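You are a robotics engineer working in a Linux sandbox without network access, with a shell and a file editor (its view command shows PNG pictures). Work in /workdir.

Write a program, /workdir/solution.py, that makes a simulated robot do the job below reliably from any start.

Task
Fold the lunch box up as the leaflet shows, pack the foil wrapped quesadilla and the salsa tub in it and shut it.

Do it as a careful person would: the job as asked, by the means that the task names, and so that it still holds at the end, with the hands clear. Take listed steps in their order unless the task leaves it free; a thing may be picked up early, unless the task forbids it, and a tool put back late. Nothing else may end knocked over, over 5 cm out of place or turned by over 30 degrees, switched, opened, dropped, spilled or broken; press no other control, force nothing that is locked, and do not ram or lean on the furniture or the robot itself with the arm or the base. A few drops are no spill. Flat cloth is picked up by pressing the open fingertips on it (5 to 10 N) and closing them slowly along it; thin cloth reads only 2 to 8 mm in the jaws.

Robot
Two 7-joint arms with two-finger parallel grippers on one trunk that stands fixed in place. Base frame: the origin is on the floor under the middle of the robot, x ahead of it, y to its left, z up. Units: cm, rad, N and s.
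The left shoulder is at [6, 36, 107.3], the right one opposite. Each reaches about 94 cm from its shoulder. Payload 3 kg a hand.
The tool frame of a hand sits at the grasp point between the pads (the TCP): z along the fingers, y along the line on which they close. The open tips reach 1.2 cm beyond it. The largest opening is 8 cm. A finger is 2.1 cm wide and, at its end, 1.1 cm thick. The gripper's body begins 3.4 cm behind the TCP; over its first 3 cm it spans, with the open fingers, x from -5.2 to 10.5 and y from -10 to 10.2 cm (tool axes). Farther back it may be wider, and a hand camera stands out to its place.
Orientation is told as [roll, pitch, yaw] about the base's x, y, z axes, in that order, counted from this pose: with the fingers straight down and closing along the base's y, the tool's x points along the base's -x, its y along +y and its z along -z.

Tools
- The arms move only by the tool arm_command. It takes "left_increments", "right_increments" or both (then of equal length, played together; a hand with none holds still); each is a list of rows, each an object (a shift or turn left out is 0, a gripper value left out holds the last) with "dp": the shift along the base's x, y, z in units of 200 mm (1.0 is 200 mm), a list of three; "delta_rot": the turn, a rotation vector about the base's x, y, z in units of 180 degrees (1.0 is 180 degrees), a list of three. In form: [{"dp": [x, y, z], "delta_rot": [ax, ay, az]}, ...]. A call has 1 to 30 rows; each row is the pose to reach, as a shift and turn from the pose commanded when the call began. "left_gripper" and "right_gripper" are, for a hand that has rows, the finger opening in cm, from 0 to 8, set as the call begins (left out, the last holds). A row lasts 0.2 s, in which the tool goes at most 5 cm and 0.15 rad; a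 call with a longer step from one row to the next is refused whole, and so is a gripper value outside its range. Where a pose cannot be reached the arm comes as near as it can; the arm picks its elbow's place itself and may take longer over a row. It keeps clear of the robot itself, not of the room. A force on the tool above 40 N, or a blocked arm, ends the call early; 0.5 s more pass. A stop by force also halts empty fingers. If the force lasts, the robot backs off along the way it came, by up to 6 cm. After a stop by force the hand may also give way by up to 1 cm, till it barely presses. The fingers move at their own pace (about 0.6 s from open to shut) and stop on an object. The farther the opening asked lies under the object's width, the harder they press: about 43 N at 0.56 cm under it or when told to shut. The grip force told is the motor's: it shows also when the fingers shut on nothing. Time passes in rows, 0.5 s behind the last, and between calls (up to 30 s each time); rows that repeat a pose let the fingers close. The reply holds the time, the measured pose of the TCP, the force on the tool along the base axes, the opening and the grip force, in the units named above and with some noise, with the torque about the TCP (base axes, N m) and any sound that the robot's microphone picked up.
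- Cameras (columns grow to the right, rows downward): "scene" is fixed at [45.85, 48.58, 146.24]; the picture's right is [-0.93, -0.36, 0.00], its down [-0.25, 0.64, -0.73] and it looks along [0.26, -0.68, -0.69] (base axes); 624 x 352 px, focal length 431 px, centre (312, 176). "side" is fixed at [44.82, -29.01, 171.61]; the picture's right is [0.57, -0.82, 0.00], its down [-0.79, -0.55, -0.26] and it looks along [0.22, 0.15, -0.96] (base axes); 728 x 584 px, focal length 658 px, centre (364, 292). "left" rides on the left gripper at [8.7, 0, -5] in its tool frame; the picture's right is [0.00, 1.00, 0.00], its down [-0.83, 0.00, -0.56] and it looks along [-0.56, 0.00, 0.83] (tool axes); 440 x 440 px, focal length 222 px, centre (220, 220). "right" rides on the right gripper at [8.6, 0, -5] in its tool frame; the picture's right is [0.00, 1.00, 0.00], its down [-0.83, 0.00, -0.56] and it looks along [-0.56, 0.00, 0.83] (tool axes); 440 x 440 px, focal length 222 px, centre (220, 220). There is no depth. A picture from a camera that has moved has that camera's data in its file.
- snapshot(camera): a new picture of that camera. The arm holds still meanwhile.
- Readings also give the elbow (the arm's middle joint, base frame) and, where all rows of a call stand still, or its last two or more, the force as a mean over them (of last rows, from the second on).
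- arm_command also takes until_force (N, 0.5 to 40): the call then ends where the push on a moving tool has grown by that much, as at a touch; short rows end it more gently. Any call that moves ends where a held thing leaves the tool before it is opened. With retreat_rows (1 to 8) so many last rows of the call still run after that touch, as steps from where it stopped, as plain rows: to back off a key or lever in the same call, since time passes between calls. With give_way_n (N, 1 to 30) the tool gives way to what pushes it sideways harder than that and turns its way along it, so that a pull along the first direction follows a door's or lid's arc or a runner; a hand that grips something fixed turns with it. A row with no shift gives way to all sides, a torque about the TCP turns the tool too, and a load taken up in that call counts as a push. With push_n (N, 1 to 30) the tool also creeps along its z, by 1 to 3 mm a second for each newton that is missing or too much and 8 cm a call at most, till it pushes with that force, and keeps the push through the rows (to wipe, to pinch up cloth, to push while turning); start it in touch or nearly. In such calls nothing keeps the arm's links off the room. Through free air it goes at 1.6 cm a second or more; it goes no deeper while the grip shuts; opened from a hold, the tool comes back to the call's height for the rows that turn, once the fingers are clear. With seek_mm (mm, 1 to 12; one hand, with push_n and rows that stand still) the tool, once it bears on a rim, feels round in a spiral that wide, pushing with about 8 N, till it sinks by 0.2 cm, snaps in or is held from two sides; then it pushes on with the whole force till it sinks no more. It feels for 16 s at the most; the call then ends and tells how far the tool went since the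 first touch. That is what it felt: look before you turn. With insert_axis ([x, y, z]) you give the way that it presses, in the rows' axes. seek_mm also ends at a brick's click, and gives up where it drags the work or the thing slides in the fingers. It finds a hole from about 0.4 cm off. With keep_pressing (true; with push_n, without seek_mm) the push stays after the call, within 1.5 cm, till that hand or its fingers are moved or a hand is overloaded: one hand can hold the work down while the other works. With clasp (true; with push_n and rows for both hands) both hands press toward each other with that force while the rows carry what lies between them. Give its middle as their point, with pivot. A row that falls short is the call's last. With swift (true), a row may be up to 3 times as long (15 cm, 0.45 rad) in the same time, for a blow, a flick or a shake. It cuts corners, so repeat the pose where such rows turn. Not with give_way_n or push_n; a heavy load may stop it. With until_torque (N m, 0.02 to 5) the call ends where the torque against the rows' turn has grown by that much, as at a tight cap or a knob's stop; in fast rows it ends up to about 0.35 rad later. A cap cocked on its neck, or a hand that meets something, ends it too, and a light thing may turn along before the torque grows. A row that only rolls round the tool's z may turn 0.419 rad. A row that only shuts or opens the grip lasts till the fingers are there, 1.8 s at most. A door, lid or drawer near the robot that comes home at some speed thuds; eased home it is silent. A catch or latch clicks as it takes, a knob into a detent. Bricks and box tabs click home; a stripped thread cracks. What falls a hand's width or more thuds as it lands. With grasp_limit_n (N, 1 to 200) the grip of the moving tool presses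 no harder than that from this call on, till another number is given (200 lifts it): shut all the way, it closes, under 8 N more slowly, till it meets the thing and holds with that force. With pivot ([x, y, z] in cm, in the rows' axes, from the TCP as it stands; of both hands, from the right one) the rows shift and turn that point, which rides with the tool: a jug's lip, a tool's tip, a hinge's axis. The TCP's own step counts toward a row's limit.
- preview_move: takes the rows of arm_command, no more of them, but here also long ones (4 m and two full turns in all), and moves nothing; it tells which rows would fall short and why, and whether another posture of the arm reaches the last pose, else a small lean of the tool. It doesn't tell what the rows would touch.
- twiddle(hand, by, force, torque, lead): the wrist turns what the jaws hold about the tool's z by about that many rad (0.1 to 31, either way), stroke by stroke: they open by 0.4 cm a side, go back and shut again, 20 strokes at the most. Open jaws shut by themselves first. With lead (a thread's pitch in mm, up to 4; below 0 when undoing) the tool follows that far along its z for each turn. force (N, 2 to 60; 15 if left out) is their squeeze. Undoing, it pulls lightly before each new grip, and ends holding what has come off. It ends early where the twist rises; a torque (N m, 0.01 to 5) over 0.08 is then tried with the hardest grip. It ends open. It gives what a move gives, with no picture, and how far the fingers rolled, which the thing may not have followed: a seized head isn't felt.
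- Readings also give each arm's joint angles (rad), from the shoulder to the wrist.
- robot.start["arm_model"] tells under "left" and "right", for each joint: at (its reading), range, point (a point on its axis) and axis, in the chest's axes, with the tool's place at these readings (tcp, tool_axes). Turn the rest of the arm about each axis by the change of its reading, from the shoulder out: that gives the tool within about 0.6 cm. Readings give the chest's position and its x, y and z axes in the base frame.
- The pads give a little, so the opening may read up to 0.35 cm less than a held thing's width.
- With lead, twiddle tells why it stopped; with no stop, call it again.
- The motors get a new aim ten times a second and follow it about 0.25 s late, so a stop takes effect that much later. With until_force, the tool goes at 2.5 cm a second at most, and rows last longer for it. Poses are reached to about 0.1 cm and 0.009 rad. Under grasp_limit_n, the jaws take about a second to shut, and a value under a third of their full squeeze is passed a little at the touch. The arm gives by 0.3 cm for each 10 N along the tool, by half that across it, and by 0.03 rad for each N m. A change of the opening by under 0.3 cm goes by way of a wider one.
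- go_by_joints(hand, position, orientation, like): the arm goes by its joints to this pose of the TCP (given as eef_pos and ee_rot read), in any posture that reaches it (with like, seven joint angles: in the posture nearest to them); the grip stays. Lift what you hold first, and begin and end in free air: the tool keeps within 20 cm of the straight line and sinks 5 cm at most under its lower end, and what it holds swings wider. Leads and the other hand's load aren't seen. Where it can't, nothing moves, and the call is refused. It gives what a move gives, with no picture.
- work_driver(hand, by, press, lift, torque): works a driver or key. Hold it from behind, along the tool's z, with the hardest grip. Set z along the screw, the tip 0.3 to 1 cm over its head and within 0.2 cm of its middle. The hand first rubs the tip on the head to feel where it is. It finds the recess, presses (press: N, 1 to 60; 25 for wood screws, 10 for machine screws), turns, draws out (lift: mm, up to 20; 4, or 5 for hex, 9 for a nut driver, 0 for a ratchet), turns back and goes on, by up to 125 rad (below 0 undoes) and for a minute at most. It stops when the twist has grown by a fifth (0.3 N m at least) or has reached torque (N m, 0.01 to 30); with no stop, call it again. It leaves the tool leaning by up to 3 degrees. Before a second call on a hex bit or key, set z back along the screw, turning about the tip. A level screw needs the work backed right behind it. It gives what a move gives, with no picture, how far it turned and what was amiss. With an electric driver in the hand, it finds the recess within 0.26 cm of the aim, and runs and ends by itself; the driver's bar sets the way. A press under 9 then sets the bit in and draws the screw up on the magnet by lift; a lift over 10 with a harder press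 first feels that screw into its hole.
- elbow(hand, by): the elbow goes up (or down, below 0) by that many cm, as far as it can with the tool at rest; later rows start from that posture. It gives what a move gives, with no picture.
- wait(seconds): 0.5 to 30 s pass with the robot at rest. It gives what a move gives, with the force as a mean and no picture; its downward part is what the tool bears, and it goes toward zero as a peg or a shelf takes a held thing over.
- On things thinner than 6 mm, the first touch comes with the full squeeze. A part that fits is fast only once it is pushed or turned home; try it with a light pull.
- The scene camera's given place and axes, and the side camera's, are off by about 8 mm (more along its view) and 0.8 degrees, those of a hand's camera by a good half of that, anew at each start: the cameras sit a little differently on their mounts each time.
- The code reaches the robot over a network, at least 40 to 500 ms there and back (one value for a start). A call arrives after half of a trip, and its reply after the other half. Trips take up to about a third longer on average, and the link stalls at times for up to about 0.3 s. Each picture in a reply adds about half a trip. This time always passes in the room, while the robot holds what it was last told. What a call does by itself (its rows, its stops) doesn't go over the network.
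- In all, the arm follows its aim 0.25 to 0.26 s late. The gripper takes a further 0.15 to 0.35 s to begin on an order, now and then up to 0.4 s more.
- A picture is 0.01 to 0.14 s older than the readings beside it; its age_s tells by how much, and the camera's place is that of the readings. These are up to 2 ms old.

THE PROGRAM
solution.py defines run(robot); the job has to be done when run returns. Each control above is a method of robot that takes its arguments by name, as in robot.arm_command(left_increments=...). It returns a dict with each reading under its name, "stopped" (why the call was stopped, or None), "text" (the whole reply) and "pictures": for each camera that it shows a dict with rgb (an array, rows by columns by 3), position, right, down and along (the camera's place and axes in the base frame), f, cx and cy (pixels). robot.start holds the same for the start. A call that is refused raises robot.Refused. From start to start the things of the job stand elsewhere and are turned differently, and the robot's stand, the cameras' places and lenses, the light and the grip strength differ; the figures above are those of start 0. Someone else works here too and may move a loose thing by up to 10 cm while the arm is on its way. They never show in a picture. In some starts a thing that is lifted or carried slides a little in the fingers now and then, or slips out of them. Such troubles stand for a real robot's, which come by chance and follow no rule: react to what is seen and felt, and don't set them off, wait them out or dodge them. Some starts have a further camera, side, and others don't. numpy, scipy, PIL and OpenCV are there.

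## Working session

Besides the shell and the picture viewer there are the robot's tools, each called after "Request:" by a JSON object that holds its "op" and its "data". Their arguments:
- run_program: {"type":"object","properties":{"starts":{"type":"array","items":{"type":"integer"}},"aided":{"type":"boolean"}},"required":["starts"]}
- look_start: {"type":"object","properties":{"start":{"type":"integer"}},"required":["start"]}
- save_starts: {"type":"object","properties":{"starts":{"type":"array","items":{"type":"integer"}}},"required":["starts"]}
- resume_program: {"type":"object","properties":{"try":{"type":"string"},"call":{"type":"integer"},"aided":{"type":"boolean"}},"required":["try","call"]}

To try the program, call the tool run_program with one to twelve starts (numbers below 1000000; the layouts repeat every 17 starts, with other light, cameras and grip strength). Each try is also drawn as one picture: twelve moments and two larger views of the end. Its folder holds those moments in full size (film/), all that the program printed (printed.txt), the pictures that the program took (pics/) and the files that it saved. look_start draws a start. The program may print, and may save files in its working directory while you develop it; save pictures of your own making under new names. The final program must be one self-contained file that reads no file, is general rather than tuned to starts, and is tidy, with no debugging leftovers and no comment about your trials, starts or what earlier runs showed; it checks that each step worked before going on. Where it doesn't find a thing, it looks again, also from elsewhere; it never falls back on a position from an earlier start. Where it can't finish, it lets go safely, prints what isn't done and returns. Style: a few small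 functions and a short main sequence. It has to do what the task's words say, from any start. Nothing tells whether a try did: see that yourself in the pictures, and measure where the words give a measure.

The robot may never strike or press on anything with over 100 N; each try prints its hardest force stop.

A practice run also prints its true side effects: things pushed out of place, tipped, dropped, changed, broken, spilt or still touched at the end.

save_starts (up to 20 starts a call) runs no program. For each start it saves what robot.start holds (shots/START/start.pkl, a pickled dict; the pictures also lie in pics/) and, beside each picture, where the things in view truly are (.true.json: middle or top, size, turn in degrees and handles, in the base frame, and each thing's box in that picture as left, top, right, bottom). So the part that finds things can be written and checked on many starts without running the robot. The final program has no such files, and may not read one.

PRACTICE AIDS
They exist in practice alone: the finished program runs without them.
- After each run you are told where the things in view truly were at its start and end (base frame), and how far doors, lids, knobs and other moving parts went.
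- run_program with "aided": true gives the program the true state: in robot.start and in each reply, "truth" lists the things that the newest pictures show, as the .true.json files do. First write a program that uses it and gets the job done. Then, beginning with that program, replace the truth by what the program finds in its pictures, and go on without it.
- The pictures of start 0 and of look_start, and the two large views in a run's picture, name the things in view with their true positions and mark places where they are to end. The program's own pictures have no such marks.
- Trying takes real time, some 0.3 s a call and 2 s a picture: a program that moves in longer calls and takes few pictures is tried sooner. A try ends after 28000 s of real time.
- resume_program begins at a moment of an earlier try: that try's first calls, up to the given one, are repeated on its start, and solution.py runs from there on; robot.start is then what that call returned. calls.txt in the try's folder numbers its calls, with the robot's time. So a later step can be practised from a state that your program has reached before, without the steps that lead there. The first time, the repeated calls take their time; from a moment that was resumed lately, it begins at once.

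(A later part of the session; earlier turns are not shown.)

Request:
{"op": "run_program", "data": {"starts": [14,0,9], "aided": true}}

```text
start 14: the program ran to its end; ended at 617 s after 362 calls; force stops 0; side effects: lunch front is still touched; picture: runs/090_start14/film.png
truly, at the start (base frame, cm): lunch box middle [46.8, -7.0, 74.1], turned -74.0 degrees; foil wrapped quesadilla middle [40.9, -37.6, 74.8], turned -6.0 degrees; lunch box inside top [47.2, -6.9, 74.3], turned -74.0 degrees; salsa tub middle [51.3, -33.1, 75.0], turned -116.0 degrees; lunch box left wall top middle [43.0, 6.3, 74.1], turned to 0.0 degrees (shut 90.0, open 0.0); lunch box left outer wall middle [43.8, 3.5, 74.1], turned to -0.0 degrees (shut 90.0, open 0.0); lunch box left inner wall middle [42.2, 9.0, 74.1], turned to 0.0 degrees (shut 90.0, open 0.0); lunch box left front ear middle [36.6, 0.8, 74.1], turned to -0.0 degrees (shut 90.0, open 0.0); lunch box right inner wall middle [51.4, -22.9, 74.1], turned to 0.0 degrees (shut 90.0, open 0.0); lunch box left back ear middle [51.3, 5.0, 74.1], turned to 0.0 degrees (shut 90.0, open 0.0); lunch box right wall top middle [50.7, -20.2, 74.1], turned to 0.0 degrees (shut 90.0, open 0.0); lunch box right front ear middle [42.3, -19.0, 74.1], turned to -0.0 degrees (shut 90.0, open 0.0); lunch box front wall middle [39.4, -9.1, 74.1], turned to 0.0 degrees (shut 90.0, open 0.0); green lid middle [41.8, 21.2, 75.2], turned 90.0 degrees; lunch box right outer wall middle [49.9, -17.4, 74.1], turned to -0.0 degrees (shut 90.0, open 0.0); lunch box back wall middle [54.3, -4.8, 74.1], turned to -0.0 degrees (shut 90.0, open 0.0)
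truly, at the end (base frame, cm): lunch box middle [48.1, -4.9, 74.2], turned -90.0 degrees; foil wrapped quesadilla middle [50.2, -43.0, 74.8], turned 0.0 degrees; lunch box inside top [48.5, -4.9, 74.3], turned -90.0 degrees; salsa tub middle [31.2, -42.9, 75.0], turned -116.0 degrees; lunch box left front ear middle [45.0, 3.1, 76.8], turned to 89.4 degrees (shut 90.0, open 0.0); lunch box front wall middle [42.7, -5.0, 76.8], turned to 86.9 degrees (shut 90.0, open 0.0); lunch box left inner wall middle [48.1, 2.7, 76.9], turned to 98.2 degrees (shut 90.0, open 0.0); lunch box left wall top middle [48.1, 3.1, 79.4], turned to 80.8 degrees (shut 90.0, open 0.0); lunch box left outer wall middle [48.1, 3.4, 76.8], turned to 89.5 degrees (shut 90.0, open 0.0); lunch box left back ear middle [51.4, 3.1, 76.8], turned to 89.4 degrees (shut 90.0, open 0.0); lunch box back wall middle [53.7, -4.9, 76.7], turned to 83.5 degrees (shut 90.0, open 0.0); lunch box right front ear middle [45.0, -13.0, 76.8], turned to 89.4 degrees (shut 90.0, open 0.0); lunch box right inner wall middle [48.2, -12.6, 76.9], turned to 101.4 degrees (shut 90.0, open 0.0); lunch box right wall top middle [48.2, -13.0, 79.4], turned to 77.6 degrees (shut 90.0, open 0.0); lunch box left lid wing middle [54.6, 4.1, 84.4], turned to 1.2 degrees (shut 90.0, open 0.0); lunch box lid middle [54.6, -4.9, 84.3], turned to -0.4 degrees (shut 90.0, open 0.0)
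truly, parts that move: lunch box left wall top turns from 90 (shut) to 0 (open) degrees: 0 at the start, -0.2 to 89.9 on the way, 80.8 at the end; lunch box left outer wall turns from 90 (shut) to 0 (open) degrees: -0 at the start, -0 to 90.5 on the way, 89.5 at the end; lunch box left inner wall turns from 90 (shut) to 0 (open) degrees: 0 at the start, 0 to 99.5 on the way, 98.2 at the end; lunch box left front ear turns from 90 (shut) to 0 (open) degrees: -0 at the start, -0.3 to 161.8 on the way, 89.4 at the end; lunch box right inner wall turns from 90 (shut) to 0 (open) degrees: 0 at the start, 0 to 118.2 on the way, 101.4 at the end; lunch box left back ear turns from 90 (shut) to 0 (open) degrees: 0 at the start, -2.7 to 159.8 on the way, 89.4 at the end; lunch box right wall top turns from 90 (shut) to 0 (open) degrees: 0 at the start, 0 to 79.7 on the way, 77.6 at the end; lunch box right front ear turns from 90 (shut) to 0 (open) degrees: -0 at the start, -0 to 172 on the way, 89.4 at the end
Stopped: the box is not as expected. Not done: place box, pack, pack, fold wings, shut lid

start 0: the program ran to its end; ended at 727 s after 449 calls; force stops 1, the hardest at 46 N; side effects: lunch lid is still touched; lunch flap is still touched; lunch left dust is still touched; lunch left roll is still touched; picture: runs/090_start0/film.png
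truly, at the start (base frame, cm): lunch box middle [60.2, -11.8, 74.1], turned -30.0 degrees; foil wrapped quesadilla middle [49.3, -31.8, 74.8], turned 155.0 degrees; lunch box inside top [60.4, -11.5, 74.3], turned -30.0 degrees; salsa tub middle [67.8, -35.3, 75.0], turned -77.0 degrees; lunch box left back ear middle [55.1, 0.0, 74.1], turned to 0.0 degrees (shut 90.0, open 0.0); lunch box left inner wall middle [45.8, -3.5, 74.1], turned to 0.0 degrees (shut 90.0, open 0.0); lunch box left wall top middle [48.2, -4.9, 74.1], turned to 0.0 degrees (shut 90.0, open 0.0); lunch box left outer wall middle [50.7, -6.4, 74.1], turned to -0.0 degrees (shut 90.0, open 0.0); lunch box left lid wing middle [60.2, 6.2, 74.1], turned to 0.0 degrees (shut 90.0, open 0.0); lunch box left front ear middle [47.4, -13.3, 74.1], turned to -0.0 degrees (shut 90.0, open 0.0); lunch box back wall middle [64.1, -5.1, 74.1], turned to -0.0 degrees (shut 90.0, open 0.0); lunch box lid middle [67.9, 1.5, 74.1], turned to -0.0 degrees (shut 90.0, open 0.0); white lid middle [48.0, 26.2, 75.2], turned 90.0 degrees; green lid middle [56.8, 26.2, 75.2], turned 90.0 degrees; lunch box tuck flap middle [71.6, 7.8, 74.1], turned to -0.0 degrees (shut 90.0, open 0.0); lunch box front wall middle [56.3, -18.5, 74.1], turned to 0.0 degrees (shut 90.0, open 0.0)
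truly, at the end (base frame, cm): lunch box middle [48.3, -5.1, 74.1], turned -87.0 degrees; foil wrapped quesadilla middle [47.6, -7.5, 75.1], turned 180.0 degrees; lunch box inside top [48.7, -5.1, 74.3], turned -87.0 degrees; salsa tub middle [46.1, -2.9, 75.3], turned -73.0 degrees; lunch box left wall top middle [48.0, 2.9, 79.2], turned to 95.0 degrees (shut 90.0, open 0.0); lunch box left lid wing middle [48.2, 1.4, 78.8], turned to 110.3 degrees (shut 90.0, open 0.0); lunch box tuck flap middle [43.7, -5.4, 79.5], turned to 91.4 degrees (shut 90.0, open 0.0); lunch box left outer wall middle [47.9, 3.2, 76.7], turned to 89.5 degrees (shut 90.0, open 0.0); lunch box left inner wall middle [48.0, 2.5, 76.7], turned to 85.4 degrees (shut 90.0, open 0.0); lunch box lid middle [49.0, -5.1, 80.4], turned to 81.2 degrees (shut 90.0, open 0.0); lunch box left back ear middle [51.1, 3.0, 76.7], turned to 89.6 degrees (shut 90.0, open 0.0); lunch box left front ear middle [44.8, 2.7, 76.7], turned to 89.4 degrees (shut 90.0, open 0.0); lunch box front wall middle [42.9, -5.4, 76.7], turned to 86.6 degrees (shut 90.0, open 0.0); lunch box right lid wing middle [48.8, -11.9, 78.7], turned to 103.2 degrees (shut 90.0, open 0.0); lunch box right wall top middle [48.7, -13.2, 79.3], turned to 78.0 degrees (shut 90.0, open 0.0); lunch box right front ear middle [45.6, -13.3, 76.7], turned to 89.4 degrees (shut 90.0, open 0.0)
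truly, parts that move: lunch box left back ear turns from 90 (shut) to 0 (open) degrees: 0 at the start, -2.8 to 158.9 on the way, 89.6 at the end; lunch box left inner wall turns from 90 (shut) to 0 (open) degrees: 0 at the start, 0 to 109.1 on the way, 85.4 at the end; lunch box left wall top turns from 90 (shut) to 0 (open) degrees: 0 at the start, -0.2 to 95 on the way, 95 at the end; lunch box left outer wall turns from 90 (shut) to 0 (open) degrees: -0 at the start, -0.1 to 90.5 on the way, 89.5 at the end; lunch box left lid wing turns from 90 (shut) to 0 (open) degrees: 0 at the start, 0 to 172 on the way, 110.3 at the end; lunch box left front ear turns from 90 (shut) to 0 (open) degrees: -0 at the start, -0.4 to 161.1 on the way, 89.4 at the end; lunch box back wall turns from 90 (shut) to 0 (open) degrees: -0 at the start, -0.1 to 137.6 on the way, 83.6 at the end; lunch box lid turns from 90 (shut) to 0 (open) degrees: -0 at the start, -1.5 to 81.2 on the way, 81.2 at the end
Stopped: stopped in row 22 (right hand): the force on the tool passed its limit at 46 N (the readings are from after the stop); the commanded pose is now the measured one. Not done: shut lid

start 9: the program ran to its end; ended at 85 s after 52 calls; force stops 0; side effects: none; picture: runs/090_start9/film.png
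truly, at the start (base frame, cm): lunch box middle [46.2, -4.6, 74.1], turned 165.0 degrees; foil wrapped quesadilla middle [49.2, -40.2, 74.8], turned -174.0 degrees; lunch box inside top [46.1, -5.0, 74.3], turned 165.0 degrees; salsa tub middle [39.8, -37.4, 75.0], turned 174.0 degrees; lunch box tuck flap middle [40.2, -26.5, 74.1], turned to -0.0 degrees (shut 90.0, open 0.0); lunch box lid middle [42.1, -19.5, 74.1], turned to -0.0 degrees (shut 90.0, open 0.0); lunch box left lid wing middle [50.8, -22.0, 74.1], turned to 0.0 degrees (shut 90.0, open 0.0); lunch box left front ear middle [58.2, 0.0, 74.1], turned to -0.0 degrees (shut 90.0, open 0.0); lunch box leaflet middle [82.4, -6.4, 87.3], turned -85.0 degrees; lunch box right lid wing middle [33.4, -17.2, 74.1], turned to 0.0 degrees (shut 90.0, open 0.0); lunch box left wall top middle [59.5, -8.3, 74.1], turned to 0.0 degrees (shut 90.0, open 0.0); lunch box left outer wall middle [56.7, -7.5, 74.1], turned to -0.0 degrees (shut 90.0, open 0.0); lunch box left inner wall middle [62.2, -9.0, 74.1], turned to 0.0 degrees (shut 90.0, open 0.0); lunch box front wall middle [48.3, 2.9, 74.1], turned to 0.0 degrees (shut 90.0, open 0.0); lunch box back wall middle [44.1, -12.1, 74.1], turned to -0.0 degrees (shut 90.0, open 0.0); lunch box left back ear middle [54.1, -14.7, 74.1], turned to 0.0 degrees (shut 90.0, open 0.0)
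truly, at the end (base frame, cm): lunch box middle [47.3, -6.9, 74.2], turned -162.0 degrees; foil wrapped quesadilla middle [49.2, -40.2, 74.8], turned -174.0 degrees; lunch box inside top [47.4, -7.3, 74.3], turned -162.0 degrees; salsa tub middle [59.6, -40.7, 75.0], turned 174.0 degrees; lunch box lid middle [52.0, -21.6, 74.1], turned to 0.0 degrees (shut 90.0, open 0.0); lunch box tuck flap middle [54.2, -28.5, 74.2], turned to 0.4 degrees (shut 90.0, open 0.0); lunch box left lid wing middle [60.6, -19.0, 74.2], turned to 0.4 degrees (shut 90.0, open 0.0); lunch box back wall middle [49.7, -14.3, 74.2], turned to -0.1 degrees (shut 90.0, open 0.0); lunch box right lid wing middle [43.4, -24.4, 74.2], turned to 0.2 degrees (shut 90.0, open 0.0); lunch box left back ear middle [59.4, -11.1, 74.2], turned to 0.4 degrees (shut 90.0, open 0.0); lunch box front wall middle [44.9, 0.5, 74.2], turned to 0.1 degrees (shut 90.0, open 0.0); lunch box right back ear middle [39.8, -17.3, 74.2], turned to 0.2 degrees (shut 90.0, open 0.0); lunch box right front ear middle [35.2, -2.7, 74.2], turned to 0.1 degrees (shut 90.0, open 0.0); lunch box right outer wall middle [36.9, -10.2, 74.2], turned to 0.0 degrees (shut 90.0, open 0.0); lunch box left outer wall middle [57.7, -3.6, 74.2], turned to 0.1 degrees (shut 90.0, open 0.0); lunch box right wall top middle [34.2, -11.0, 74.2], turned to 0.5 degrees (shut 90.0, open 0.0)
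truly, parts that move: lunch box tuck flap turns from 90 (shut) to 0 (open) degrees: -0 at the start, -0 to 0.4 on the way, 0.4 at the end; lunch box lid turns from 90 (shut) to 0 (open) degrees: -0 at the start, -0 to -0 on the way, 0 at the end; lunch box left lid wing turns from 90 (shut) to 0 (open) degrees: 0 at the start, 0 to 0.4 on the way, 0.4 at the end; lunch box left front ear turns from 90 (shut) to 0 (open) degrees: -0 at the start, -0 to 0.1 on the way, 0.1 at the end; lunch box right lid wing turns from 90 (shut) to 0 (open) degrees: 0 at the start, 0 to 0.2 on the way, 0.2 at the end; lunch box left wall top turns from 90 (shut) to 0 (open) degrees: 0 at the start, 0 to 0 on the way, -0 at the end; lunch box left outer wall turns from 90 (shut) to 0 (open) degrees: -0 at the start, -0 to 0.1 on the way, 0.1 at the end; lunch box left inner wall turns from 90 (shut) to 0 (open) degrees: 0 at the start, 0 to 0 on the way, -0 at the end
Stopped: the left arm fell short. Not done: raise front, raise back, fold right ears, crease right flap, fold left ears, lock right side, crease left flap, lock left side, place box, pack, pack, fold wings, shut lid
```

```bash
cd /workdir; sed -n '/== 3/,$p' runs/090_start9/log.txt | cut -c1-330; echo; sed -n '/== 11/,$p' runs/090_start14/log.txt | sed -E 's/ [LR](BE|FE|IW|OW|WT)=[0-9]+\??//g' | cut -c1-220; grep -n "FIT\|heard\|NOTE" runs/090_start14/log.txt | sed -n '8,$p'| cut -c1-260
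```

```text
== 3 raise_front t 59.7
[40] bring_to_edge:4 l[-2.0 -15.1 24.2] F[0.0 -0.6 0.4] g0.01 |  @46.2,-4.6,165
[41] bring_to_edge:4 r[-22.3 31.3 24.1] F[-0.7 0.6 -0.5] g4.71 |  @46.2,-4.6,165
[42] bring_to_edge:4 r[-5.7 13.8 24.1] F[0.6 -0.2 0.1] g4.71 |  @46.2,-4.6,165
[43] bring_to_edge:5 |  @46.2,-4.6,165
[44] bring_to_edge:5 |  @46.2,-4.6,165
   FIT bring_to_edge:5 lunch box q=0.93 err [ 0.05 -0.02 -0.01] -0.4 prior [-0.14 -0.24]
[45] drag:24 l[0.1 -7.5 9.3] F[0.3 -0.6 0.6] g0.01 r[-5.7 13.9 24.2] F[-0.2 -0.1 1.0] g4.71 |  @46.2,-4.6,165
[46] drag:24 l[0.2 -7.6 9.3] F[0.0 -1.0 0.4] g0.01 r[-5.7 13.9 24.1] F[-0.4 -0.3 0.4] g0.04 |  @46.2,-4.6,165
[47] drag:24 l[0.2 -7.6 9.3] F[0.6 1.1 -0.1] g0.01 r[-0.1 17.4 9.4] F[0.3 -0.6 0.5] g0.04 |  @46.2,-4.6,165
[48] drag:25 l[0.2 -7.5 2.1] F[0.0 0.8 0.6] g0.01 r[0.1 17.5 2.0] F[0.6 0.5 0.6] g0.04 |  @46.2,-4.6,165
[49] drag:26 l[0.1 -7.6 1.6] F[-0.3 -3.5 4.6] g0.01 r[0.1 17.4 1.7] F[-0.5 2.2 4.3] g0.04 |  @46.2,-4.6,165
[50] drag:29 l[-4.1 -6.3 1.8] F[1.2 -0.9 2.9] g0.01 r[-2.7 17.6 1.5] F[0.5 1.0 3.3] g0.04 |  @47.3,-6.9,-162
[51] drag:32 l[-4.3 -6.3 9.6] F[1.1 0.9 -0.4] g0.01 r[-2.7 17.5 9.4] F[-0.6 -0.2 -0.6] g0.04 |  @47.3,-6.9,-162
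[52] bring_to_edge:4 l[-4.2 -6.4 18.2] F[0.8 -0.4 0.0] g0.01 r[-2.7 17.4 9.3] F[0.0 -0.2 0.7] g0.04 |  @47.3,-6.9,-162
   NOTE left hand out of reach, approached as far as the arm can: row 3 (row 3: the arm would meet the other arm; short by 2.4 cm and 0.0 rad)
   FAILED check:2 the left arm fell short

== 11 place_box t 594.0
[347] hold_box:9 r[8.3 -6.2 24.1] F[-0.8 0.6 -1.2] g2.46 | BW=84 FW=87 @54.1,-17.2,-89
[348] hold_box:9 r[15.8 -2.4 24.1] F[-0.1 -0.2 0.2] g2.46 | BW=84 FW=87 @54.1,-17.2,-89
[349] hold_box:10 l[7.9 -0.5 24.2] F[0.4 -0.2 -1.0] g3.00 | BW=84? FW=87? @54.1,-17.2,-89
[350] hold_box:10 l[15.2 2.2 24.2] F[-0.0 0.7 -0.5] g3.00 | BW=84? FW=87? @54.1,-17.2,-89
[351] hold_box:10 | BW=84? FW=87? @54.1,-17.2,-89
   FIT hold_box:10 lunch box q=0.55 err [-0.03  0.15 -0.01] 0.0 prior [-0.22 -0.08] front 87/87 back 86/84
[352] take_hold:3 l[9.8 -10.4 11.0] F[0.2 0.4 -1.0] g3.00 | BW=84 FW=87 @54.1,-17.2,-89
[353] take_hold:3 l[5.0 -5.4 7.0] F[0.3 0.5 0.1] g3.00 | BW=84 FW=87 @54.1,-17.2,-89
[354] take_hold:4 l[5.0 -5.3 4.3] F[0.1 -0.6 0.1] g3.00 | BW=84 FW=87 @54.1,-17.2,-89
[355] take_hold:4 l[4.9 -5.2 4.3] F[0.6 0.6 0.4] g3.00 | BW=84 FW=87 @54.1,-17.2,-89
[356] take_hold:7 l[4.8 -5.4 4.3] F[-0.5 0.7 1.6] g0.25 | BW=84 FW=87 @54.3,-17.1,-89
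[357] take_hold:8 | BW=84 FW=87 @54.3,-17.1,-89
[358] swing_front:4 | BW=84 FW=87 @54.3,-17.1,-89
[359] carry_box:3 l[4.8 -5.4 4.8] F[0.1 0.1 -0.9] g0.25 | BW=84 FW=87 @48.1,-4.9,-90 tilt1
[360] carry_box:4 l[4.8 -5.5 4.4] F[-0.1 -0.7 1.4] g0.25 | BW=84 FW=87 @48.1,-4.9,-90 tilt1
[361] hold_box:15 r[15.1 1.9 24.2] F[0.5 0.1 0.3] g2.46 | BW=84 FW=87 @48.1,-4.9,-90
[362] hold_box:15 | BW=84 FW=87 @48.1,-4.9,-90 tilt1
   FIT hold_box:15 lunch box q=0.35 err [-0.05  0.19 -0.01] -0.9 prior [ 0.1 -0.1] back 85/84
   FAILED check:2 the box is not as expected
62:   FIT set_aside:19 quesadilla q=0.75 err [-0.15  0.01 -0.01] -0.3 prior [-0.2  0.2]
69:   FIT pick:15 salsa tub q=0.86 err [ 0.04 -0.07 -0.01] 116.2 prior [ 0.13 -0.05]
85:   FIT set_aside:19 salsa tub q=0.86 err [ 0.06 -0.1  -0.01] 116.0 prior [-0.09 -0.04]
92:   FIT bring_to_edge:5 lunch box q=0.97 err [-0.01  0.04 -0.01] 0.2 prior [-0.19  0.06]
107:   FIT bring_to_edge:5 lunch box q=0.92 err [-0.02  0.02 -0.01] 0.4 prior [-0.31 -0.07]
120:   FIT bring_to_edge:5 lunch box q=0.84 err [-0.05 -0.04 -0.01] 0.2 prior [-0.2  0.2]
159:   FIT raise_front:21 lunch box q=0.81 err [-0.03 -0.03 -0.01] -0.2 prior [ 0.44 -0.25] front 55/56 back 22/22
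183:   FIT raise_back:22 lunch box q=0.64 err [-0.01  0.01 -0.01] -0.5 prior [-0.02  0.17] front 58/56 back 73/70 lid -1/1
189:   FIT hold_box:10 lunch box q=0.68 err [ 0.09 -0.04 -0.01] -0.4 prior [-0.01  0.01] front 60/56 back 73/70
206:   FIT hold_box:10 lunch box q=0.83 err [ 0.03 -0.16 -0.01] -0.2 prior [-0.09 -0.6 ] front 59/56 back 68/66
218:   FIT hold_box:15 lunch box q=0.76 err [-0.07  0.17 -0.01] -1.0 prior [ 0.03 -0.16] back 67/64
232:   FIT fold_right_ears:6 lunch box q=0.80 err [-0.06  0.09 -0.01] -0.5 prior [-0.07  0.17] back 67/65
241:   FIT hold_box:15 lunch box q=0.78 err [-0.01  0.12 -0.01] -0.7 prior [-0.06  0.09] back 59/57
255:   FIT crease_flap:25 lunch box q=0.77 err [ 0.02  0.11 -0.01] -0.3 prior [-0.01  0.12] right side 49/46 back 61/59
263:   FIT hold_box:10 lunch box q=0.80 err [ 0.07 -0.02 -0.01] 0.3 prior [ 0.05 -0.49] front 57/56 back 62/60
275:   FIT hold_box:15 lunch box q=0.78 err [ 0.04  0.17 -0.01] 0.2 prior [0.07 0.07] back 63/60
285:   FIT hold_box:15 lunch box q=0.66 err [ 0.04  0.14 -0.01] 0.2 prior [0.04 0.17] back 63/61
299:   FIT lock_right_side:13 lunch box q=0.84 err [-0.3   0.07 -0.01] -0.7 prior [-0.84  1.19] front 93/92 back 81/80 right side 48/44
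319:[281] click_home:6 r[8.0 -0.6 1.8] F[2.4 5.3 26.7] g0.97 | BW=83 FW=83 LFE=75? RBE=90 RFE=90 RIW=101 ROW=90 RWT=80 @53.1,-10.7,-94 heard: click, click
328:   FIT hold_box:10 lunch box q=0.64 err [ 0.   -0.07 -0.01] -0.9 prior [ 0.01 -0.01] front 86/83 back 84/83
340:   FIT hold_box:15 lunch box q=0.70 err [ 0.11  0.2  -0.01] 0.7 prior [-0.1  0.1] back 85/83
370:   FIT crease_flap:25 lunch box q=0.91 err [-0.02  0.14 -0.01] 0.8 prior [0.21 0.2 ] left side 41/39 back 85/83
374:   FIT hold_box:15 lunch box q=0.91 err [-0.02  0.11 -0.01] 0.8 prior [-0.02  0.14] back 85/83
387:[343] click_home:5 l[8.1 -0.6 2.3] F[1.3 0.6 9.9] g0.92 | BW=84 FW=87 LBE=90 LFE=90 LIW=100 LOW=90 LWT=81 RBE=89? RFE=89 RIW=101 ROW=90 RWT=78 @54.1,-17.1,-89 heard: click, click
397:   FIT hold_box:10 lunch box q=0.55 err [-0.03  0.15 -0.01] 0.0 prior [-0.22 -0.08] front 87/87 back 86/84
409:   FIT hold_box:15 lunch box q=0.35 err [-0.05  0.19 -0.01] -0.9 prior [ 0.1 -0.1] back 85/84
```

```bash
cd /workdir; sed -n '/== 11/,$p' runs/090_start0/log.txt | sed -E 's/ [LR](BE|FE|IW|OW|WT)=[0-9]+\??//g' | cut -c1-200
```

```text
== 11 place_box t 567.2
[348] hold_box:9 l[8.1 -0.8 7.6] F[0.3 -0.9 -0.9] g3.02 r[8.2 -6.1 24.0] F[0.3 -0.0 -0.3] g2.46 | BW=84 FW=87 @54.1,-17.1,-89
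[349] hold_box:9 r[15.9 -2.4 24.2] F[0.6 0.9 -0.2] g2.46 | BW=84 FW=87 @54.1,-17.1,-89
[350] hold_box:10 l[8.0 -0.7 24.3] F[-0.1 0.7 -0.3] g3.02 | BW=84? FW=87? @54.1,-17.1,-89
[351] hold_box:10 l[15.1 2.1 24.2] F[0.1 -0.9 0.3] g3.02 r[15.9 -2.4 24.2] F[0.1 0.1 -0.1] g2.46 | BW=84? FW=87? @54.1,-17.1,-89
[352] hold_box:10 | BW=84? FW=87? @54.1,-17.1,-89
   FIT hold_box:10 lunch box q=0.86 err [-0.05  0.06 -0.01] 0.5 prior [-0.11  0.1 ] front 89/87 back 85/84
[353] take_hold:3 l[9.8 -10.6 11.1] F[0.3 -0.2 -0.1] g3.02 | BW=84 FW=87 @54.1,-17.1,-89
[354] take_hold:3 l[4.9 -5.4 7.0] F[-1.0 0.3 0.5] g3.02 r[15.8 -2.4 24.2] F[-0.4 0.2 0.0] g2.46 | BW=84 FW=87 @54.1,-17.1,-89
[355] take_hold:4 l[4.8 -5.2 4.2] F[-0.1 -0.2 -0.1] g3.02 | BW=84 FW=87 @54.1,-17.1,-89
[356] take_hold:4 l[4.9 -5.5 4.3] F[-1.1 0.6 -0.6] g3.02 | BW=84 FW=87 @54.1,-17.1,-89
[357] take_hold:7 l[4.9 -5.5 4.4] F[0.3 0.7 0.5] g0.26 | BW=84 FW=87 @54.1,-17.1,-89
[358] take_hold:8 | BW=84 FW=87 @54.1,-17.1,-89
[359] swing_front:4 | BW=84 FW=87 @54.1,-17.1,-89
[360] carry_box:3 l[4.9 -5.4 4.9] F[-0.2 0.2 0.0] g0.26 | BW=84 FW=87 @47.8,-5.0,-90 tilt1
[361] carry_box:4 l[4.9 -5.4 4.5] F[-1.1 1.3 0.5] g0.26 | BW=84 FW=87 @47.8,-5.0,-90 tilt1
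[362] hold_box:15 l[4.8 -5.4 4.5] F[-1.0 0.2 0.1] g0.26 r[15.2 2.2 24.2] F[0.6 -0.2 0.1] g2.46 | BW=84 FW=87 @47.8,-4.9,-90 tilt1
[363] hold_box:15 | BW=84 FW=87 @47.8,-4.9,-90 tilt1
   FIT hold_box:15 lunch box q=0.91 err [ 0.    0.17 -0.01] -0.4 prior [0.1 0.2] back 85/84
[364] release:2 l[4.8 -5.5 4.5] F[-0.7 0.2 0.3] g2.43 | BW=84 FW=87 @47.9,-5.0,-90
[365] release:2 l[8.6 -5.6 10.2] F[-0.2 0.8 -0.7] g2.43 | BW=84 FW=87 @47.9,-5.0,-90
[366] place_box:5 l[8.3 -5.5 24.3] F[-1.1 -0.5 0.1] g2.43 | BW=84? FW=87? @47.9,-5.0,-90
[367] place_box:5 l[17.6 2.1 24.2] F[-0.3 -0.3 -0.2] g2.43 | BW=84? FW=87? @47.9,-5.0,-90
== 12 pack t 596.1
[368] pick:14 r[15.1 2.1 24.2] F[0.2 -0.8 0.1] g7.36 | BW=84? FW=87? @47.9,-5.0,-90
[369] pick:14 l[17.6 2.1 24.2] F[-0.6 -0.6 -0.4] g2.43 r[35.8 2.2 14.0] F[-0.1 0.0 0.4] g7.36 | BW=84 FW=87 @47.9,-5.0,-90
[370] pick:14 r[35.7 2.3 11.0] F[0.0 0.0 1.5] g7.36 | BW=84 FW=87? @47.9,-5.0,-90
[371] pick:15 | BW=84 FW=87? @47.9,-5.0,-90
   FIT pick:15 quesadilla q=0.88 err [ 0.01  0.12 -0.01] 0.3 prior [-0.2  0.5]
[372] pick:18 r[35.7 2.2 4.2] F[0.4 1.0 0.5] g7.36 | BW=84? FW=87? @47.9,-5.0,-90
[373] pick:18 r[35.8 2.3 3.9] F[0.6 -0.8 0.1] g7.36 | BW=84? FW=87? @47.9,-5.0,-90
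[374] pick:19 r[35.9 2.3 1.8] F[0.2 -0.6 0.6] g7.36 | BW=84 FW=87? @47.9,-5.0,-90
[375] still_there:1 | BW=84 FW=87? @47.9,-5.0,-90
[376] pick:20 r[35.9 2.3 1.8] F[-0.3 -0.4 0.3] g4.43 | BW=84 FW=87? @47.9,-5.0,-90
[377] pick:23 r[36.0 2.4 5.8] F[0.2 -0.3 -0.8] g4.43 | BW=84 FW=87? @47.9,-5.0,-90
[378] pack:3 l[17.6 2.1 24.2] F[0.5 0.0 0.1] g2.43 r[22.0 -3.0 6.0] F[-0.4 -0.1 -2.0] g4.43 | BW=84? FW=87 @47.9,-5.0,-90
[379] pack:4 | BW=84? FW=87 @47.9,-5.0,-90
[380] pack:5 | BW=84? FW=87 @47.9,-5.0,-90
   FIT pack:5 lunch box q=0.86 err [ 0.09  0.11 -0.01] 1.7 prior [-0.1   0.07]
[381] pack:6 r[2.2 -0.5 8.0] F[0.3 0.2 -0.3] g4.43 | BW=84 FW=87 @47.9,-5.0,-90
[382] put:4 r[2.3 -0.2 2.9] F[0.0 0.0 -0.1] g4.43 | BW=84 FW=87 @47.9,-5.0,-90
[383] put:6 r[2.3 -0.2 2.9] F[0.0 0.1 0.8] g5.07 | BW=84 FW=87 @47.9,-5.0,-90
[384] put:8 r[2.3 -0.3 7.0] F[-0.7 0.2 -0.4] g5.07 | BW=84 FW=87 @47.9,-5.0,-90
[385] pack:9 l[17.6 2.1 24.2] F[-0.0 1.2 -0.2] g2.43 r[2.4 -2.8 10.1] F[-0.4 0.3 -1.2] g5.07 | BW=84 FW=87 @47.9,-5.0,-90
[386] pack:10 | BW=84 FW=87 @47.9,-5.0,-90
[387] pack:11 l[17.6 2.1 24.2] F[-0.7 -0.1 0.1] g2.43 r[22.4 -1.9 9.9] F[-1.3 0.7 -0.8] g5.07 | BW=84? FW=87? @47.9,-5.0,-90
[388] pack:12 | BW=84? FW=87? @47.9,-5.0,-90
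   FIT pack:12 lunch box q=0.79 err [ 0.08  0.15 -0.01] 2.0 prior [0.09 0.11]
== 13 pack t 623.2
[389] pick:14 r[22.4 -1.9 13.9] F[0.8 0.5 -0.1] g5.07 | BW=84? FW=87? @47.9,-5.0,-90
[390] pick:14 r[22.4 -1.8 13.9] F[-0.2 1.1 0.5] g7.35 | BW=84? FW=87? @47.9,-5.0,-90
[391] pick:14 r[35.8 13.3 14.0] F[-0.2 0.6 -0.3] g7.35 | BW=84 FW=87? @47.9,-5.0,-90
[392] pick:14 r[35.8 13.4 11.0] F[-0.6 -0.4 0.1] g7.35 | BW=84 FW=87? @47.9,-5.0,-90
[393] pick:15 | BW=84 FW=87? @47.9,-5.0,-90
   FIT pick:15 salsa tub q=0.86 err [ 0.1  -0.03 -0.01] 78.1 prior [ 0.1  -0.02]
[394] pick:18 r[35.7 13.4 4.0] F[-0.9 -0.5 0.1] g7.35 | BW=84 FW=87? @47.9,-5.0,-90
[395] pick:18 r[35.8 13.3 4.0] F[0.2 0.6 0.5] g7.35 | BW=84 FW=87? @47.9,-5.0,-90
[396] pick:19 r[35.8 13.2 2.2] F[0.0 0.2 0.7] g7.35 | BW=84 FW=87? @47.9,-5.0,-90
[397] still_there:1 | BW=84 FW=87? @47.9,-5.0,-90
[398] pick:20 r[35.8 13.2 2.1] F[-0.3 0.8 -0.4] g4.15 | BW=84 FW=87? @47.9,-5.0,-90
[399] pick:23 r[35.8 13.2 6.2] F[-0.8 -0.7 -1.0] g4.15 | BW=84 FW=87? @47.9,-5.0,-90
[400] pack:3 r[22.8 -2.0 6.0] F[0.0 0.2 0.3] g4.15 | BW=84? FW=87 @47.9,-5.0,-90
[401] pack:4 | BW=84? FW=87 @47.9,-5.0,-90
[402] pack:5 | BW=84? FW=87 @47.9,-5.0,-90
   FIT pack:5 lunch box q=0.83 err [ 0.05  0.14 -0.01] 1.8 prior [0.08 0.15]
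[403] pack:6 r[-2.9 -1.8 8.4] F[-0.2 0.2 0.1] g4.15 | BW=84 FW=87 @47.9,-5.0,-90
[404] put:4 r[-2.4 -1.2 3.1] F[-0.9 -0.5 1.8] g4.15 | BW=84 FW=87 @47.9,-5.0,-90
[405] put:6 r[-2.4 -1.2 3.1] F[0.9 0.2 3.3] g4.70 | BW=84 FW=87 @47.9,-5.0,-90
[406] put:8 r[-2.5 -1.3 6.9] F[-0.1 0.4 0.4] g4.73 | BW=84 FW=87 @47.9,-5.0,-90
[407] pack:9 r[-2.4 -2.9 10.3] F[0.1 -0.3 -0.9] g4.73 | BW=84 FW=87 @47.9,-5.0,-90
[408] pack:10 | BW=84 FW=87 @47.9,-5.0,-90
[409] pack:11 r[22.3 -1.9 10.4] F[-1.1 -0.5 -0.2] g4.73 | BW=84? FW=87? @47.9,-5.0,-90
[410] pack:12 | BW=84? FW=87? @47.9,-5.0,-90
   FIT pack:12 lunch box q=0.81 err [ 0.08  0.15 -0.01] 1.9 prior [0.05 0.14]
== 14 fold_wings t 651.6
[411] fold_wings:2 l[14.9 2.2 24.2] F[-0.0 0.6 -0.2] g2.43 r[22.2 -1.9 10.4] F[-1.6 -0.4 -0.7] g4.73 | BW=84? FW=87? @47.9,-5.0,-90
[412] fold_wings:2 | BW=84? FW=87? @47.9,-5.0,-90
   FIT fold_wings:2 lunch box q=0.84 err [ 0.03  0.19 -0.01] 1.1 prior [0.08 0.15] lid 0/-0
[413] fold_wings:4 l[15.0 2.1 24.8] F[-0.1 -0.5 0.4] g2.43 | BW=84? FW=87? @47.9,-5.0,-90
[414] fold_wings:4 l[14.9 2.1 24.9] F[-0.4 0.2 0.2] g3.94 | BW=84? FW=87? @47.9,-5.0,-90
[415] fold_wings:4 l[3.9 6.4 25.0] F[0.2 0.9 -0.6] g3.94 | BW=84 FW=87? @47.9,-5.0,-90
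[416] fold_wings:4 l[3.7 6.4 21.8] F[0.4 0.4 1.0] g3.94 | BW=84 FW=87? @47.9,-5.0,-90
[417] fold_wings:5 l[3.9 6.1 17.8] F[-0.4 -0.5 0.3] g3.94 | BW=84 FW=87? @47.9,-5.0,-90
[418] fold_wings:6 l[3.8 6.3 17.8] F[-0.5 -0.5 0.2] g0.22 | BW=84 FW=87? LID=3 TF=3 @47.8,-5.0,-89
[419] fold_wing:5 r[22.3 -2.2 18.0] F[-0.5 0.5 0.4] g4.73 | BW=84 FW=87? LID=4 TF=2 @47.8,-5.0,-89
[420] fold_wing:5 r[22.3 -2.2 18.0] F[0.1 -0.4 -0.6] g4.01 | BW=84 FW=87? LID=4 TF=2 @47.8,-5.0,-89
[421] fold_wing:5 r[16.4 11.3 18.0] F[0.2 -0.1 0.0] g4.01 | BW=84 FW=87? LID=3 TF=3 @47.8,-5.0,-89
[422] fold_wing:5 r[16.3 11.3 12.0] F[0.2 -0.0 0.4] g4.01 | BW=84 FW=87? LID=3 TF=2 @47.8,-5.0,-89
[423] fold_wing:6 l[3.7 6.7 17.8] F[1.8 -0.4 0.0] g0.22 r[7.1 6.5 12.1] F[2.0 -0.5 0.2] g4.01 | BW=84 FW=87? RLW=132 TF=5 @47.4,-4.8,-89
[424] fold_wing:7 l[3.7 6.3 17.9] F[-0.4 2.2 0.8] g0.22 r[6.0 5.8 12.1] F[0.6 -1.0 -0.6] g1.73 | BW=84 FW=87 LID=3 RLW=159 TF=3 @47.9,-5.0,-88
[425] fold_wings:8 l[3.9 5.8 17.8] F[0.6 0.4 0.9] g4.03 r[5.8 5.8 12.1] F[0.4 0.2 0.4] g0.60 | BW=84 FW=87? LID=5 RLW=172 @48.2,-4.9,-91
[426] fold_wings:8 l[5.0 5.9 22.6] F[-1.0 -0.3 0.7] g4.03 | BW=84 FW=87 LID=5 RLW=172 @48.2,-4.9,-91
[427] fold_wings:9 l[22.7 4.9 22.9] F[-0.7 0.6 0.0] g4.03 | BW=84 FW=87 LID=5 RLW=172 @48.2,-4.8,-91
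[428] fold_wing:5 l[16.6 9.9 18.0] F[0.2 -0.3 -0.3] g4.03 | BW=84 FW=87 LID=5 RLW=172 @48.3,-4.7,-92
[429] fold_wing:5 l[16.6 9.7 12.2] F[-0.3 0.3 0.8] g4.03 | BW=84 FW=87? LID=5 RLW=172 @48.3,-4.7,-92
[430] fold_wing:6 l[6.9 5.5 12.1] F[1.6 -0.4 -0.4] g4.04 r[5.9 5.8 12.1] F[2.3 -0.2 0.1] g0.61 | BW=84 FW=87? LLW=130 LID=5 RLW=172 @48.2,-5.0,-90
[431] fold_wing:7 l[5.9 5.3 12.1] F[0.7 0.5 -0.3] g1.77 r[5.9 5.8 12.0] F[0.4 0.7 0.2] g0.59 | BW=84 FW=87? LLW=155 LID=5 RLW=172 @48.3,-4.7,-92
[432] leave_wing:1 l[5.9 5.9 12.1] F[-0.1 -0.8 -0.6] g0.57 r[5.9 5.2 12.0] F[0.3 -0.4 0.2] g5.02 | BW=84 FW=87? LLW=172 LID=5 RLW=132 @48.3,-5.3,-86
[433] leave_wing:2 r[13.9 4.7 13.3] F[0.2 0.4 0.3] g4.99 | BW=84 FW=87? LLW=172 LID=5 RLW=103 @48.4,-5.3,-86
== 15 shut_lid t 698.5
[434] shut_lid:3 l[5.9 5.8 12.1] F[1.4 -0.0 0.1] g0.57 r[13.9 4.7 24.2] F[-0.1 -0.1 0.3] g4.99 | BW=84 FW=87 LLW=172 LID=6 RLW=103 @48.3,-5.3,-86
[435] shut_lid:3 r[14.8 0.8 24.2] F[-0.3 0.0 0.9] g4.99 | BW=84 FW=87 LLW=172 LID=6 RLW=103 @48.3,-5.3,-86
[436] shut_lid:3 | BW=84 FW=87 LLW=172 LID=6 RLW=103 @48.3,-5.3,-86
   FIT shut_lid:3 lunch box q=0.94 err [-0.01  0.18 -0.01] -0.2 prior [-0.28 -0.19] lid 5/6
[437] shut_lid:6 r[14.8 0.8 24.2] F[-0.1 -0.1 -0.2] g3.48 | BW=84 FW=87 LLW=172 LID=6 RLW=103 @48.3,-5.3,-86
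[438] shut_lid:6 r[1.4 11.1 23.5] F[-0.1 0.4 -0.4] g3.48 | BW=84 FW=87 LLW=172 LID=6 RLW=103 @48.4,-5.3,-85
[439] shut_lid:6 r[1.3 11.2 18.5] F[-1.3 -0.6 0.0] g3.48 | BW=84 FW=87 LLW=172 LID=6 RLW=103 @48.3,-5.3,-86
[440] shut_lid:7 r[1.1 5.6 14.9] F[0.5 0.1 5.0] g3.54 | BW=84 FW=87? LLW=172 LID=6 RLW=103 TF=110 @48.2,-5.1,-88
[441] leave_wing:1 l[5.9 5.7 12.1] F[0.6 -0.8 0.5] g5.02 r[1.1 5.6 14.9] F[-0.2 -0.3 4.8] g3.54 | BW=84 FW=87? LLW=137 LID=6 RLW=103 TF=110 @48.2,-5.1,-88
[442] leave_wing:2 l[13.8 5.4 13.3] F[-0.1 -0.4 0.1] g4.99 r[1.1 5.6 14.8] F[-0.4 -0.6 3.7] g3.49 | BW=84 FW=87? LLW=103 LID=6 RLW=103 TF=111 @48.2,-5.1,-88
[443] shut_lid:13 l[15.8 -0.5 11.2] F[-0.2 -0.6 -0.6] g5.99 r[1.1 5.5 14.8] F[0.7 -0.5 4.7] g3.52 | BW=84 FW=87? LLW=103 LID=6 RLW=103 TF=111 @48.2,-5.1,-88
[444] shut_lid:14 r[1.1 5.5 14.8] F[0.7 -0.5 4.7] g3.52 | BW=84 FW=87? LLW=103 LID=6 RLW=103 TF=111 @48.2,-5.1,-88
   FIT shut_lid:14 lunch box q=0.45 err [ 0.51  0.18 -0.01] 0.1 prior [0.19 0.27]
[445] shut_lid:15 l[8.7 -0.0 8.3] F[-0.3 0.4 -0.1] g5.99 r[1.1 5.5 14.8] F[-0.9 -0.1 3.3] g3.51 | BW=84 FW=87 LLW=103 LID=5 RLW=103 TF=111 @48.2,-5.1,-88
[446] shut_lid:16 l[8.6 -0.0 7.3] F[-0.7 -0.5 0.4] g5.99 r[1.1 5.5 14.8] F[-0.7 -0.9 4.2] g3.53 | BW=84 FW=87 LLW=103 LID=5 RLW=103 TF=111 @48.2,-5.1,-88
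[447] shut_lid:16 l[8.5 0.2 7.0] F[-0.3 -0.1 0.1] g5.99 r[1.1 5.5 14.8] F[-0.8 -1.0 2.9] g3.53 | BW=84 FW=87 LLW=103 LID=5 RLW=103 TF=111 @48.2,-5.1,-88
[448] shut_lid:17 l[8.4 0.2 6.6] F[0.5 -2.0 14.1] g6.01 r[1.1 5.5 14.8] F[-0.2 -0.2 3.1] g3.51 | BW=84 FW=87 LLW=103 LID=5 RLW=103 TF=111 @48.2,-5.1,-88
[449] shut_lid:18 l[8.6 0.4 6.5] F[0.2 -0.8 6.4] g6.01 r[1.7 -2.8 8.3] F[-0.4 0.9 0.7] g3.50 | BW=84? FW=87 LLW=112 LID=81 RLW=103 TF=91 @48.3,-5.1,-87
   STOP stopped in row 22 (right hand): the force on the tool passed its limit at 46 N (the readings are from after the stop); the command | 
   FAILED check:2 stopped in row 22 (right hand): the force on the tool passed its limit at 46 N (the readings are from after the stop); the commanded pose is now the measured one
```

View /workdir/runs/090_start0/film.png

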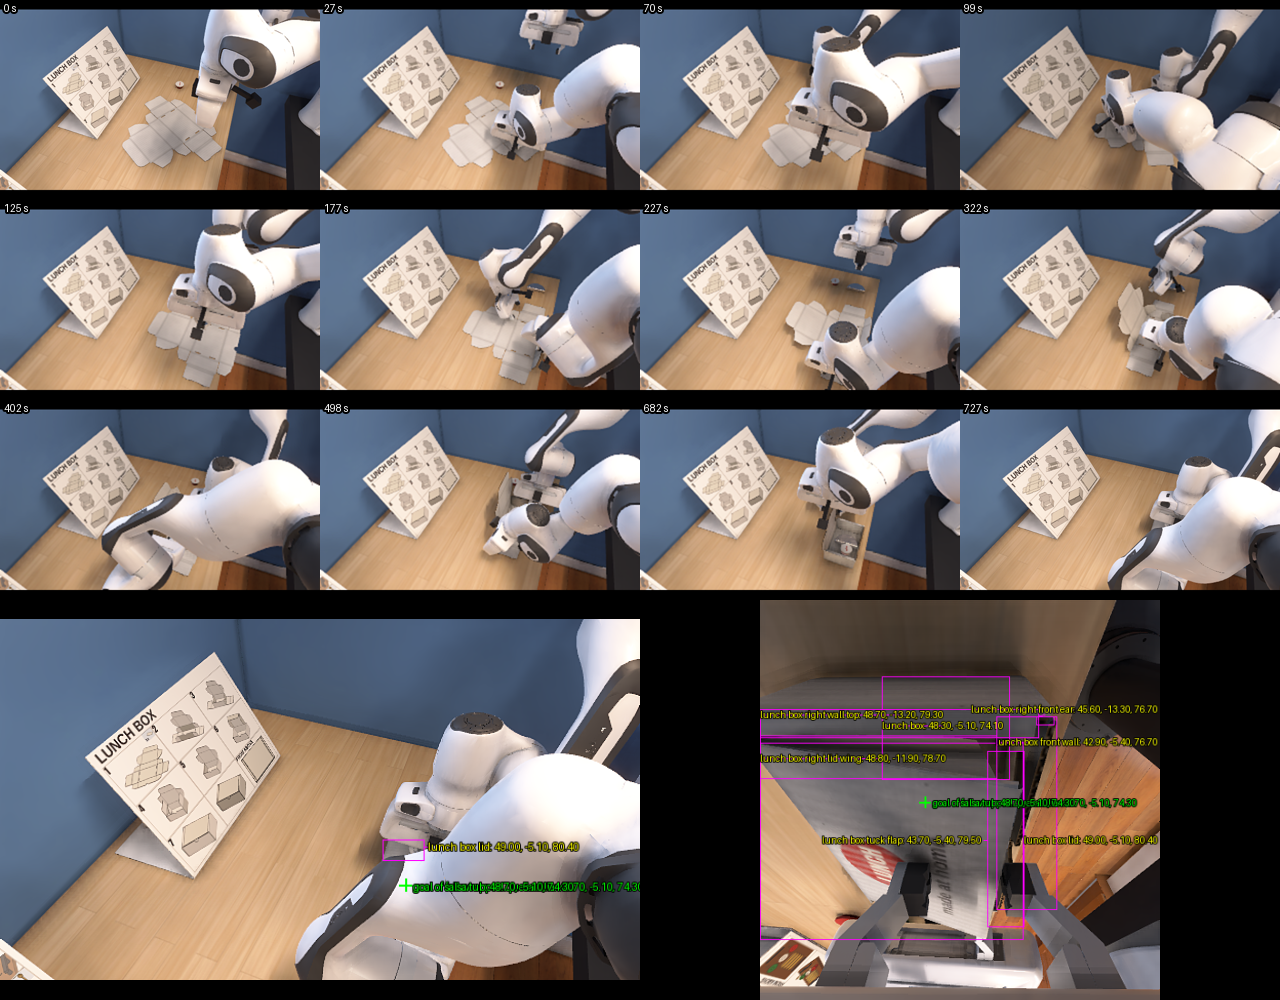

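```bash
cd /workdir; tail -8 runs/090_start0/log.txt | cut -c1-300; ls runs/090_start0/film; tail -32 runs/082*/log.txt | cut -c1-260; sed -n '/def shut/,$p' dev/s7.py
```

```text
   FIT shut_lid:14 lunch box q=0.45 err [ 0.51  0.18 -0.01] 0.1 prior [0.19 0.27]
[445] shut_lid:15 l[8.7 -0.0 8.3] F[-0.3 0.4 -0.1] g5.99 r[1.1 5.5 14.8] F[-0.9 -0.1 3.3] g3.51 | BW=84 FW=87 LBE=89 LFE=89 LIW=97 LLW=103 LOW=89 LWT=82 LID=5 RBE=89? RFE=89? RIW=101? RLW=103 ROW=90? RWT=78 TF=111 @48.2,-5.1,-88
[446] shut_lid:16 l[8.6 -0.0 7.3] F[-0.7 -0.5 0.4] g5.99 r[1.1 5.5 14.8] F[-0.7 -0.9 4.2] g3.53 | BW=84 FW=87 LBE=89 LFE=89 LIW=97 LLW=103 LOW=89 LWT=82 LID=5 RBE=89? RFE=89? RIW=101? RLW=103 ROW=90? RWT=78 TF=111 @48.2,-5.1,-88
[447] shut_lid:16 l[8.5 0.2 7.0] F[-0.3 -0.1 0.1] g5.99 r[1.1 5.5 14.8] F[-0.8 -1.0 2.9] g3.53 | BW=84 FW=87 LBE=89 LFE=89 LIW=97 LLW=103 LOW=89 LWT=82 LID=5 RBE=89? RFE=89? RIW=101? RLW=103 ROW=90? RWT=78 TF=111 @48.2,-5.1,-88
[448] shut_lid:17 l[8.4 0.2 6.6] F[0.5 -2.0 14.1] g6.01 r[1.1 5.5 14.8] F[-0.2 -0.2 3.1] g3.51 | BW=84 FW=87 LBE=90 LFE=90 LIW=96 LLW=103 LOW=90 LWT=85 LID=5 RBE=89? RFE=89? RIW=101? RLW=103 ROW=90? RWT=78 TF=111 @48.2,-5.1,-88
[449] shut_lid:18 l[8.6 0.4 6.5] F[0.2 -0.8 6.4] g6.01 r[1.7 -2.8 8.3] F[-0.4 0.9 0.7] g3.50 | BW=84? FW=87 LBE=90 LFE=89 LIW=85 LLW=112 LOW=90 LWT=95 LID=81 RBE=89? RFE=89 RIW=101? RLW=103 ROW=90? RWT=78 TF=91 @48.3,-5.1,-87
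   STOP stopped in row 22 (right hand): the force on the tool passed its limit at 46 N (the readings are from after the stop); the command | 
   FAILED check:2 stopped in row 22 (right hand): the force on the tool passed its limit at 46 N (the readings are from after the stop); the commanded pose is now the measured one
00_0s.png
01_27s.png
02_70s.png
03_99s.png
04_125s.png
05_177s.png
06_227s.png
07_322s.png
08_402s.png
09_498s.png
10_682s.png
11_727s.png
[1] lid 76 : l[-9.94 -0.42 4.22] F[-1.9 -0.6 14.2] g5.96 r[1.14 -3.05 7.91] F[-0.9 0.3 3.0] g3.51 | FW=87 LBE=90 LFE=90 LIW=89 LLW=103 LOW=89 LWT=91 LID=76 RIW=91 RLW=103 ROW=89 RWT=88 TF=99 @48.9,-3.9,-89
[2] lid 84 : l[-9.94 -0.43 4.22] F[-1.9 -0.2 14.3] g5.96 r[1.22 -3.12 7.19] F[0.7 0.6 1.9] g3.51 | FW=87 LBE=90 LFE=90 LIW=89 LLW=103 LOW=89 LWT=91 LID=84 RIW=91 RLW=103 ROW=89 RWT=88 TF=94 @48.9,-4.0,-89
[3] lid 88 : l[-9.94 -0.42 4.22] F[-1.6 -0.4 15.0] g5.96 r[1.12 -3.02 6.79] F[0.5 1.3 2.7] g3.49 | FW=87 LBE=90 LFE=90 LIW=89 LLW=103 LOW=89 LWT=91 LID=88 RIW=91 RLW=103 ROW=89 RWT=88 TF=92 @48.9,-4.0,-89
[4] lid 90 : l[-9.94 -0.43 4.22] F[-1.8 -0.7 15.1] g5.96 r[1.12 -3.02 6.57] F[-0.2 0.1 4.6] g3.49 | FW=87 LBE=90 LFE=90 LIW=89 LLW=103 LOW=89 LWT=91 LID=90 RIW=91 RLW=103 ROW=89 RWT=88 TF=90 @48.9,-4.0,-89
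[5] lid 91.5 : l[-9.94 -0.43 4.22] F[-2.5 -1.4 14.3] g5.96 r[1.12 -3.01 6.54] F[0.1 0.2 7.6] g3.49 e[-0.05 0.03 0.20] 0.3d | FW=87 LBE=90 LFE=90 LIW=89 LLW=103 LOW=89 LWT=91 LID=90 RIW=91 RLW=103 ROW=89 RWT=88 TF=89 @48.9,-4.0,-89
[6] lid 93 : l[-9.94 -0.43 4.22] F[-1.7 -0.5 14.1] g5.96 r[1.12 -3.00 6.52] F[-2.9 -1.5 13.6] g3.49 e[-0.05 0.04 0.36] 0.1d | FW=87 LBE=90 LFE=90 LIW=89 LLW=103 LOW=89 LWT=91 LID=90 RIW=91 RLW=103 ROW=89 RWT=88 TF=89 @48.9,-4.0,-89
[8] released: l[-9.94 -0.43 4.22] F[-2.0 -0.2 13.4] g5.96 r[1.30 -3.20 16.18] F[0.5 0.3 -0.3] g3.48 e[0.13 -0.16 0.02] 0.2d | BW=92 FW=87 LBE=90 LFE=90 LIW=89 LLW=103 LOW=89 LWT=91 LID=90 RIW=91 RLW=103 ROW=89? RWT=88 TF=89 @48.9,-4.0,-89
[10] end: l[-17.95 -0.67 13.44] F[0.1 0.5 -0.5] g5.96 e[-0.01 -0.24 -0.28] 1.2d r[1.27 -3.16 16.16] F[-0.1 0.3 0.4] g3.48 e[0.10 -0.12 -0.00] 0.2d | BW=92? FW=87 LBE=90 LFE=90 LIW=89 LLW=103 LOW=89 LWT=91 LID=90 RIW=91 RLW=103 ROW=89? RWT=88 TF=89 @48.9,-4.0,-
[10] waited: l[-18.00 -0.69 13.45] F[0.7 -0.3 0.0] g5.96 e[-0.06 -0.26 -0.27] 1.4d | BW=92? FW=87 LBE=90? LFE=90 LIW=89 LLW=103 LOW=89 LWT=91 LID=90 RIW=91 RLW=103 ROW=89? RWT=88 TF=89 @48.9,-4.0,-89
def shut(g, h, B):
    for A in (range(0, 31, 5), range(35, 56, 5), (60, 63), (66, 69), (72, 76), (80, 84, 88, 91.5)):
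        g.move(**{h: [vee(B, a, *key(a, SHUTTING)) for a in A]}, step=1.2); g.log(f'lid {A[-1]} '+heard(g), B=B)
    shift(g, h, Z*2, step=.5); shift(g, h, Z*8); g.log('released', B=B)
def pick(g, h, c, yaw, width, z):
    P = lambda z: (np.r_[c[:2], 74+z], rot(Z, yaw) @ hand(180))
    fly(g, h, P(5), 0, 8, min(8, width+2.5)); exact(g, h, P(z), step=2)
    hold(g, h, 3, grip=0, grasp_limit_n=15); g.log('picked'); g.move(**{h: P(10)})
def lay(g, h, B, u, v, width, z):
    P = lambda z, u=u, v=v: B.pose((u, v, z-1.2), hand(270))
    g.move(**{h: [P(10, 20, -3), P(10, v=-3), P(6)]}); exact(g, h, P(z), step=1); g.log('down', B=B)
    hold(g, h, 2, grip=width+.4, grasp_limit_n=200); g.log('laid', B=B); g.move(**{h: [P(6), P(10, v=-3), P(10, 20, -3)]}, step=2.5)
def pack(g, h):
    t = g.truth['foil wrapped quesadilla']; yaw = (t['yaw']+90) % 180-90
    pick(g, h, np.array(t['centre'])-rot(Z, yaw) @ X*.7, yaw, 4.7, 1.9); lay(g, h, truebox(g), 2.1, -.45, 4.7, 3.1)
    t = g.truth['salsa tub']; pick(g, h, t['centre'], 0, 4.2, 2.3); lay(g, h, truebox(g), -2.5, -1.5, 4.2, 3.3)
```

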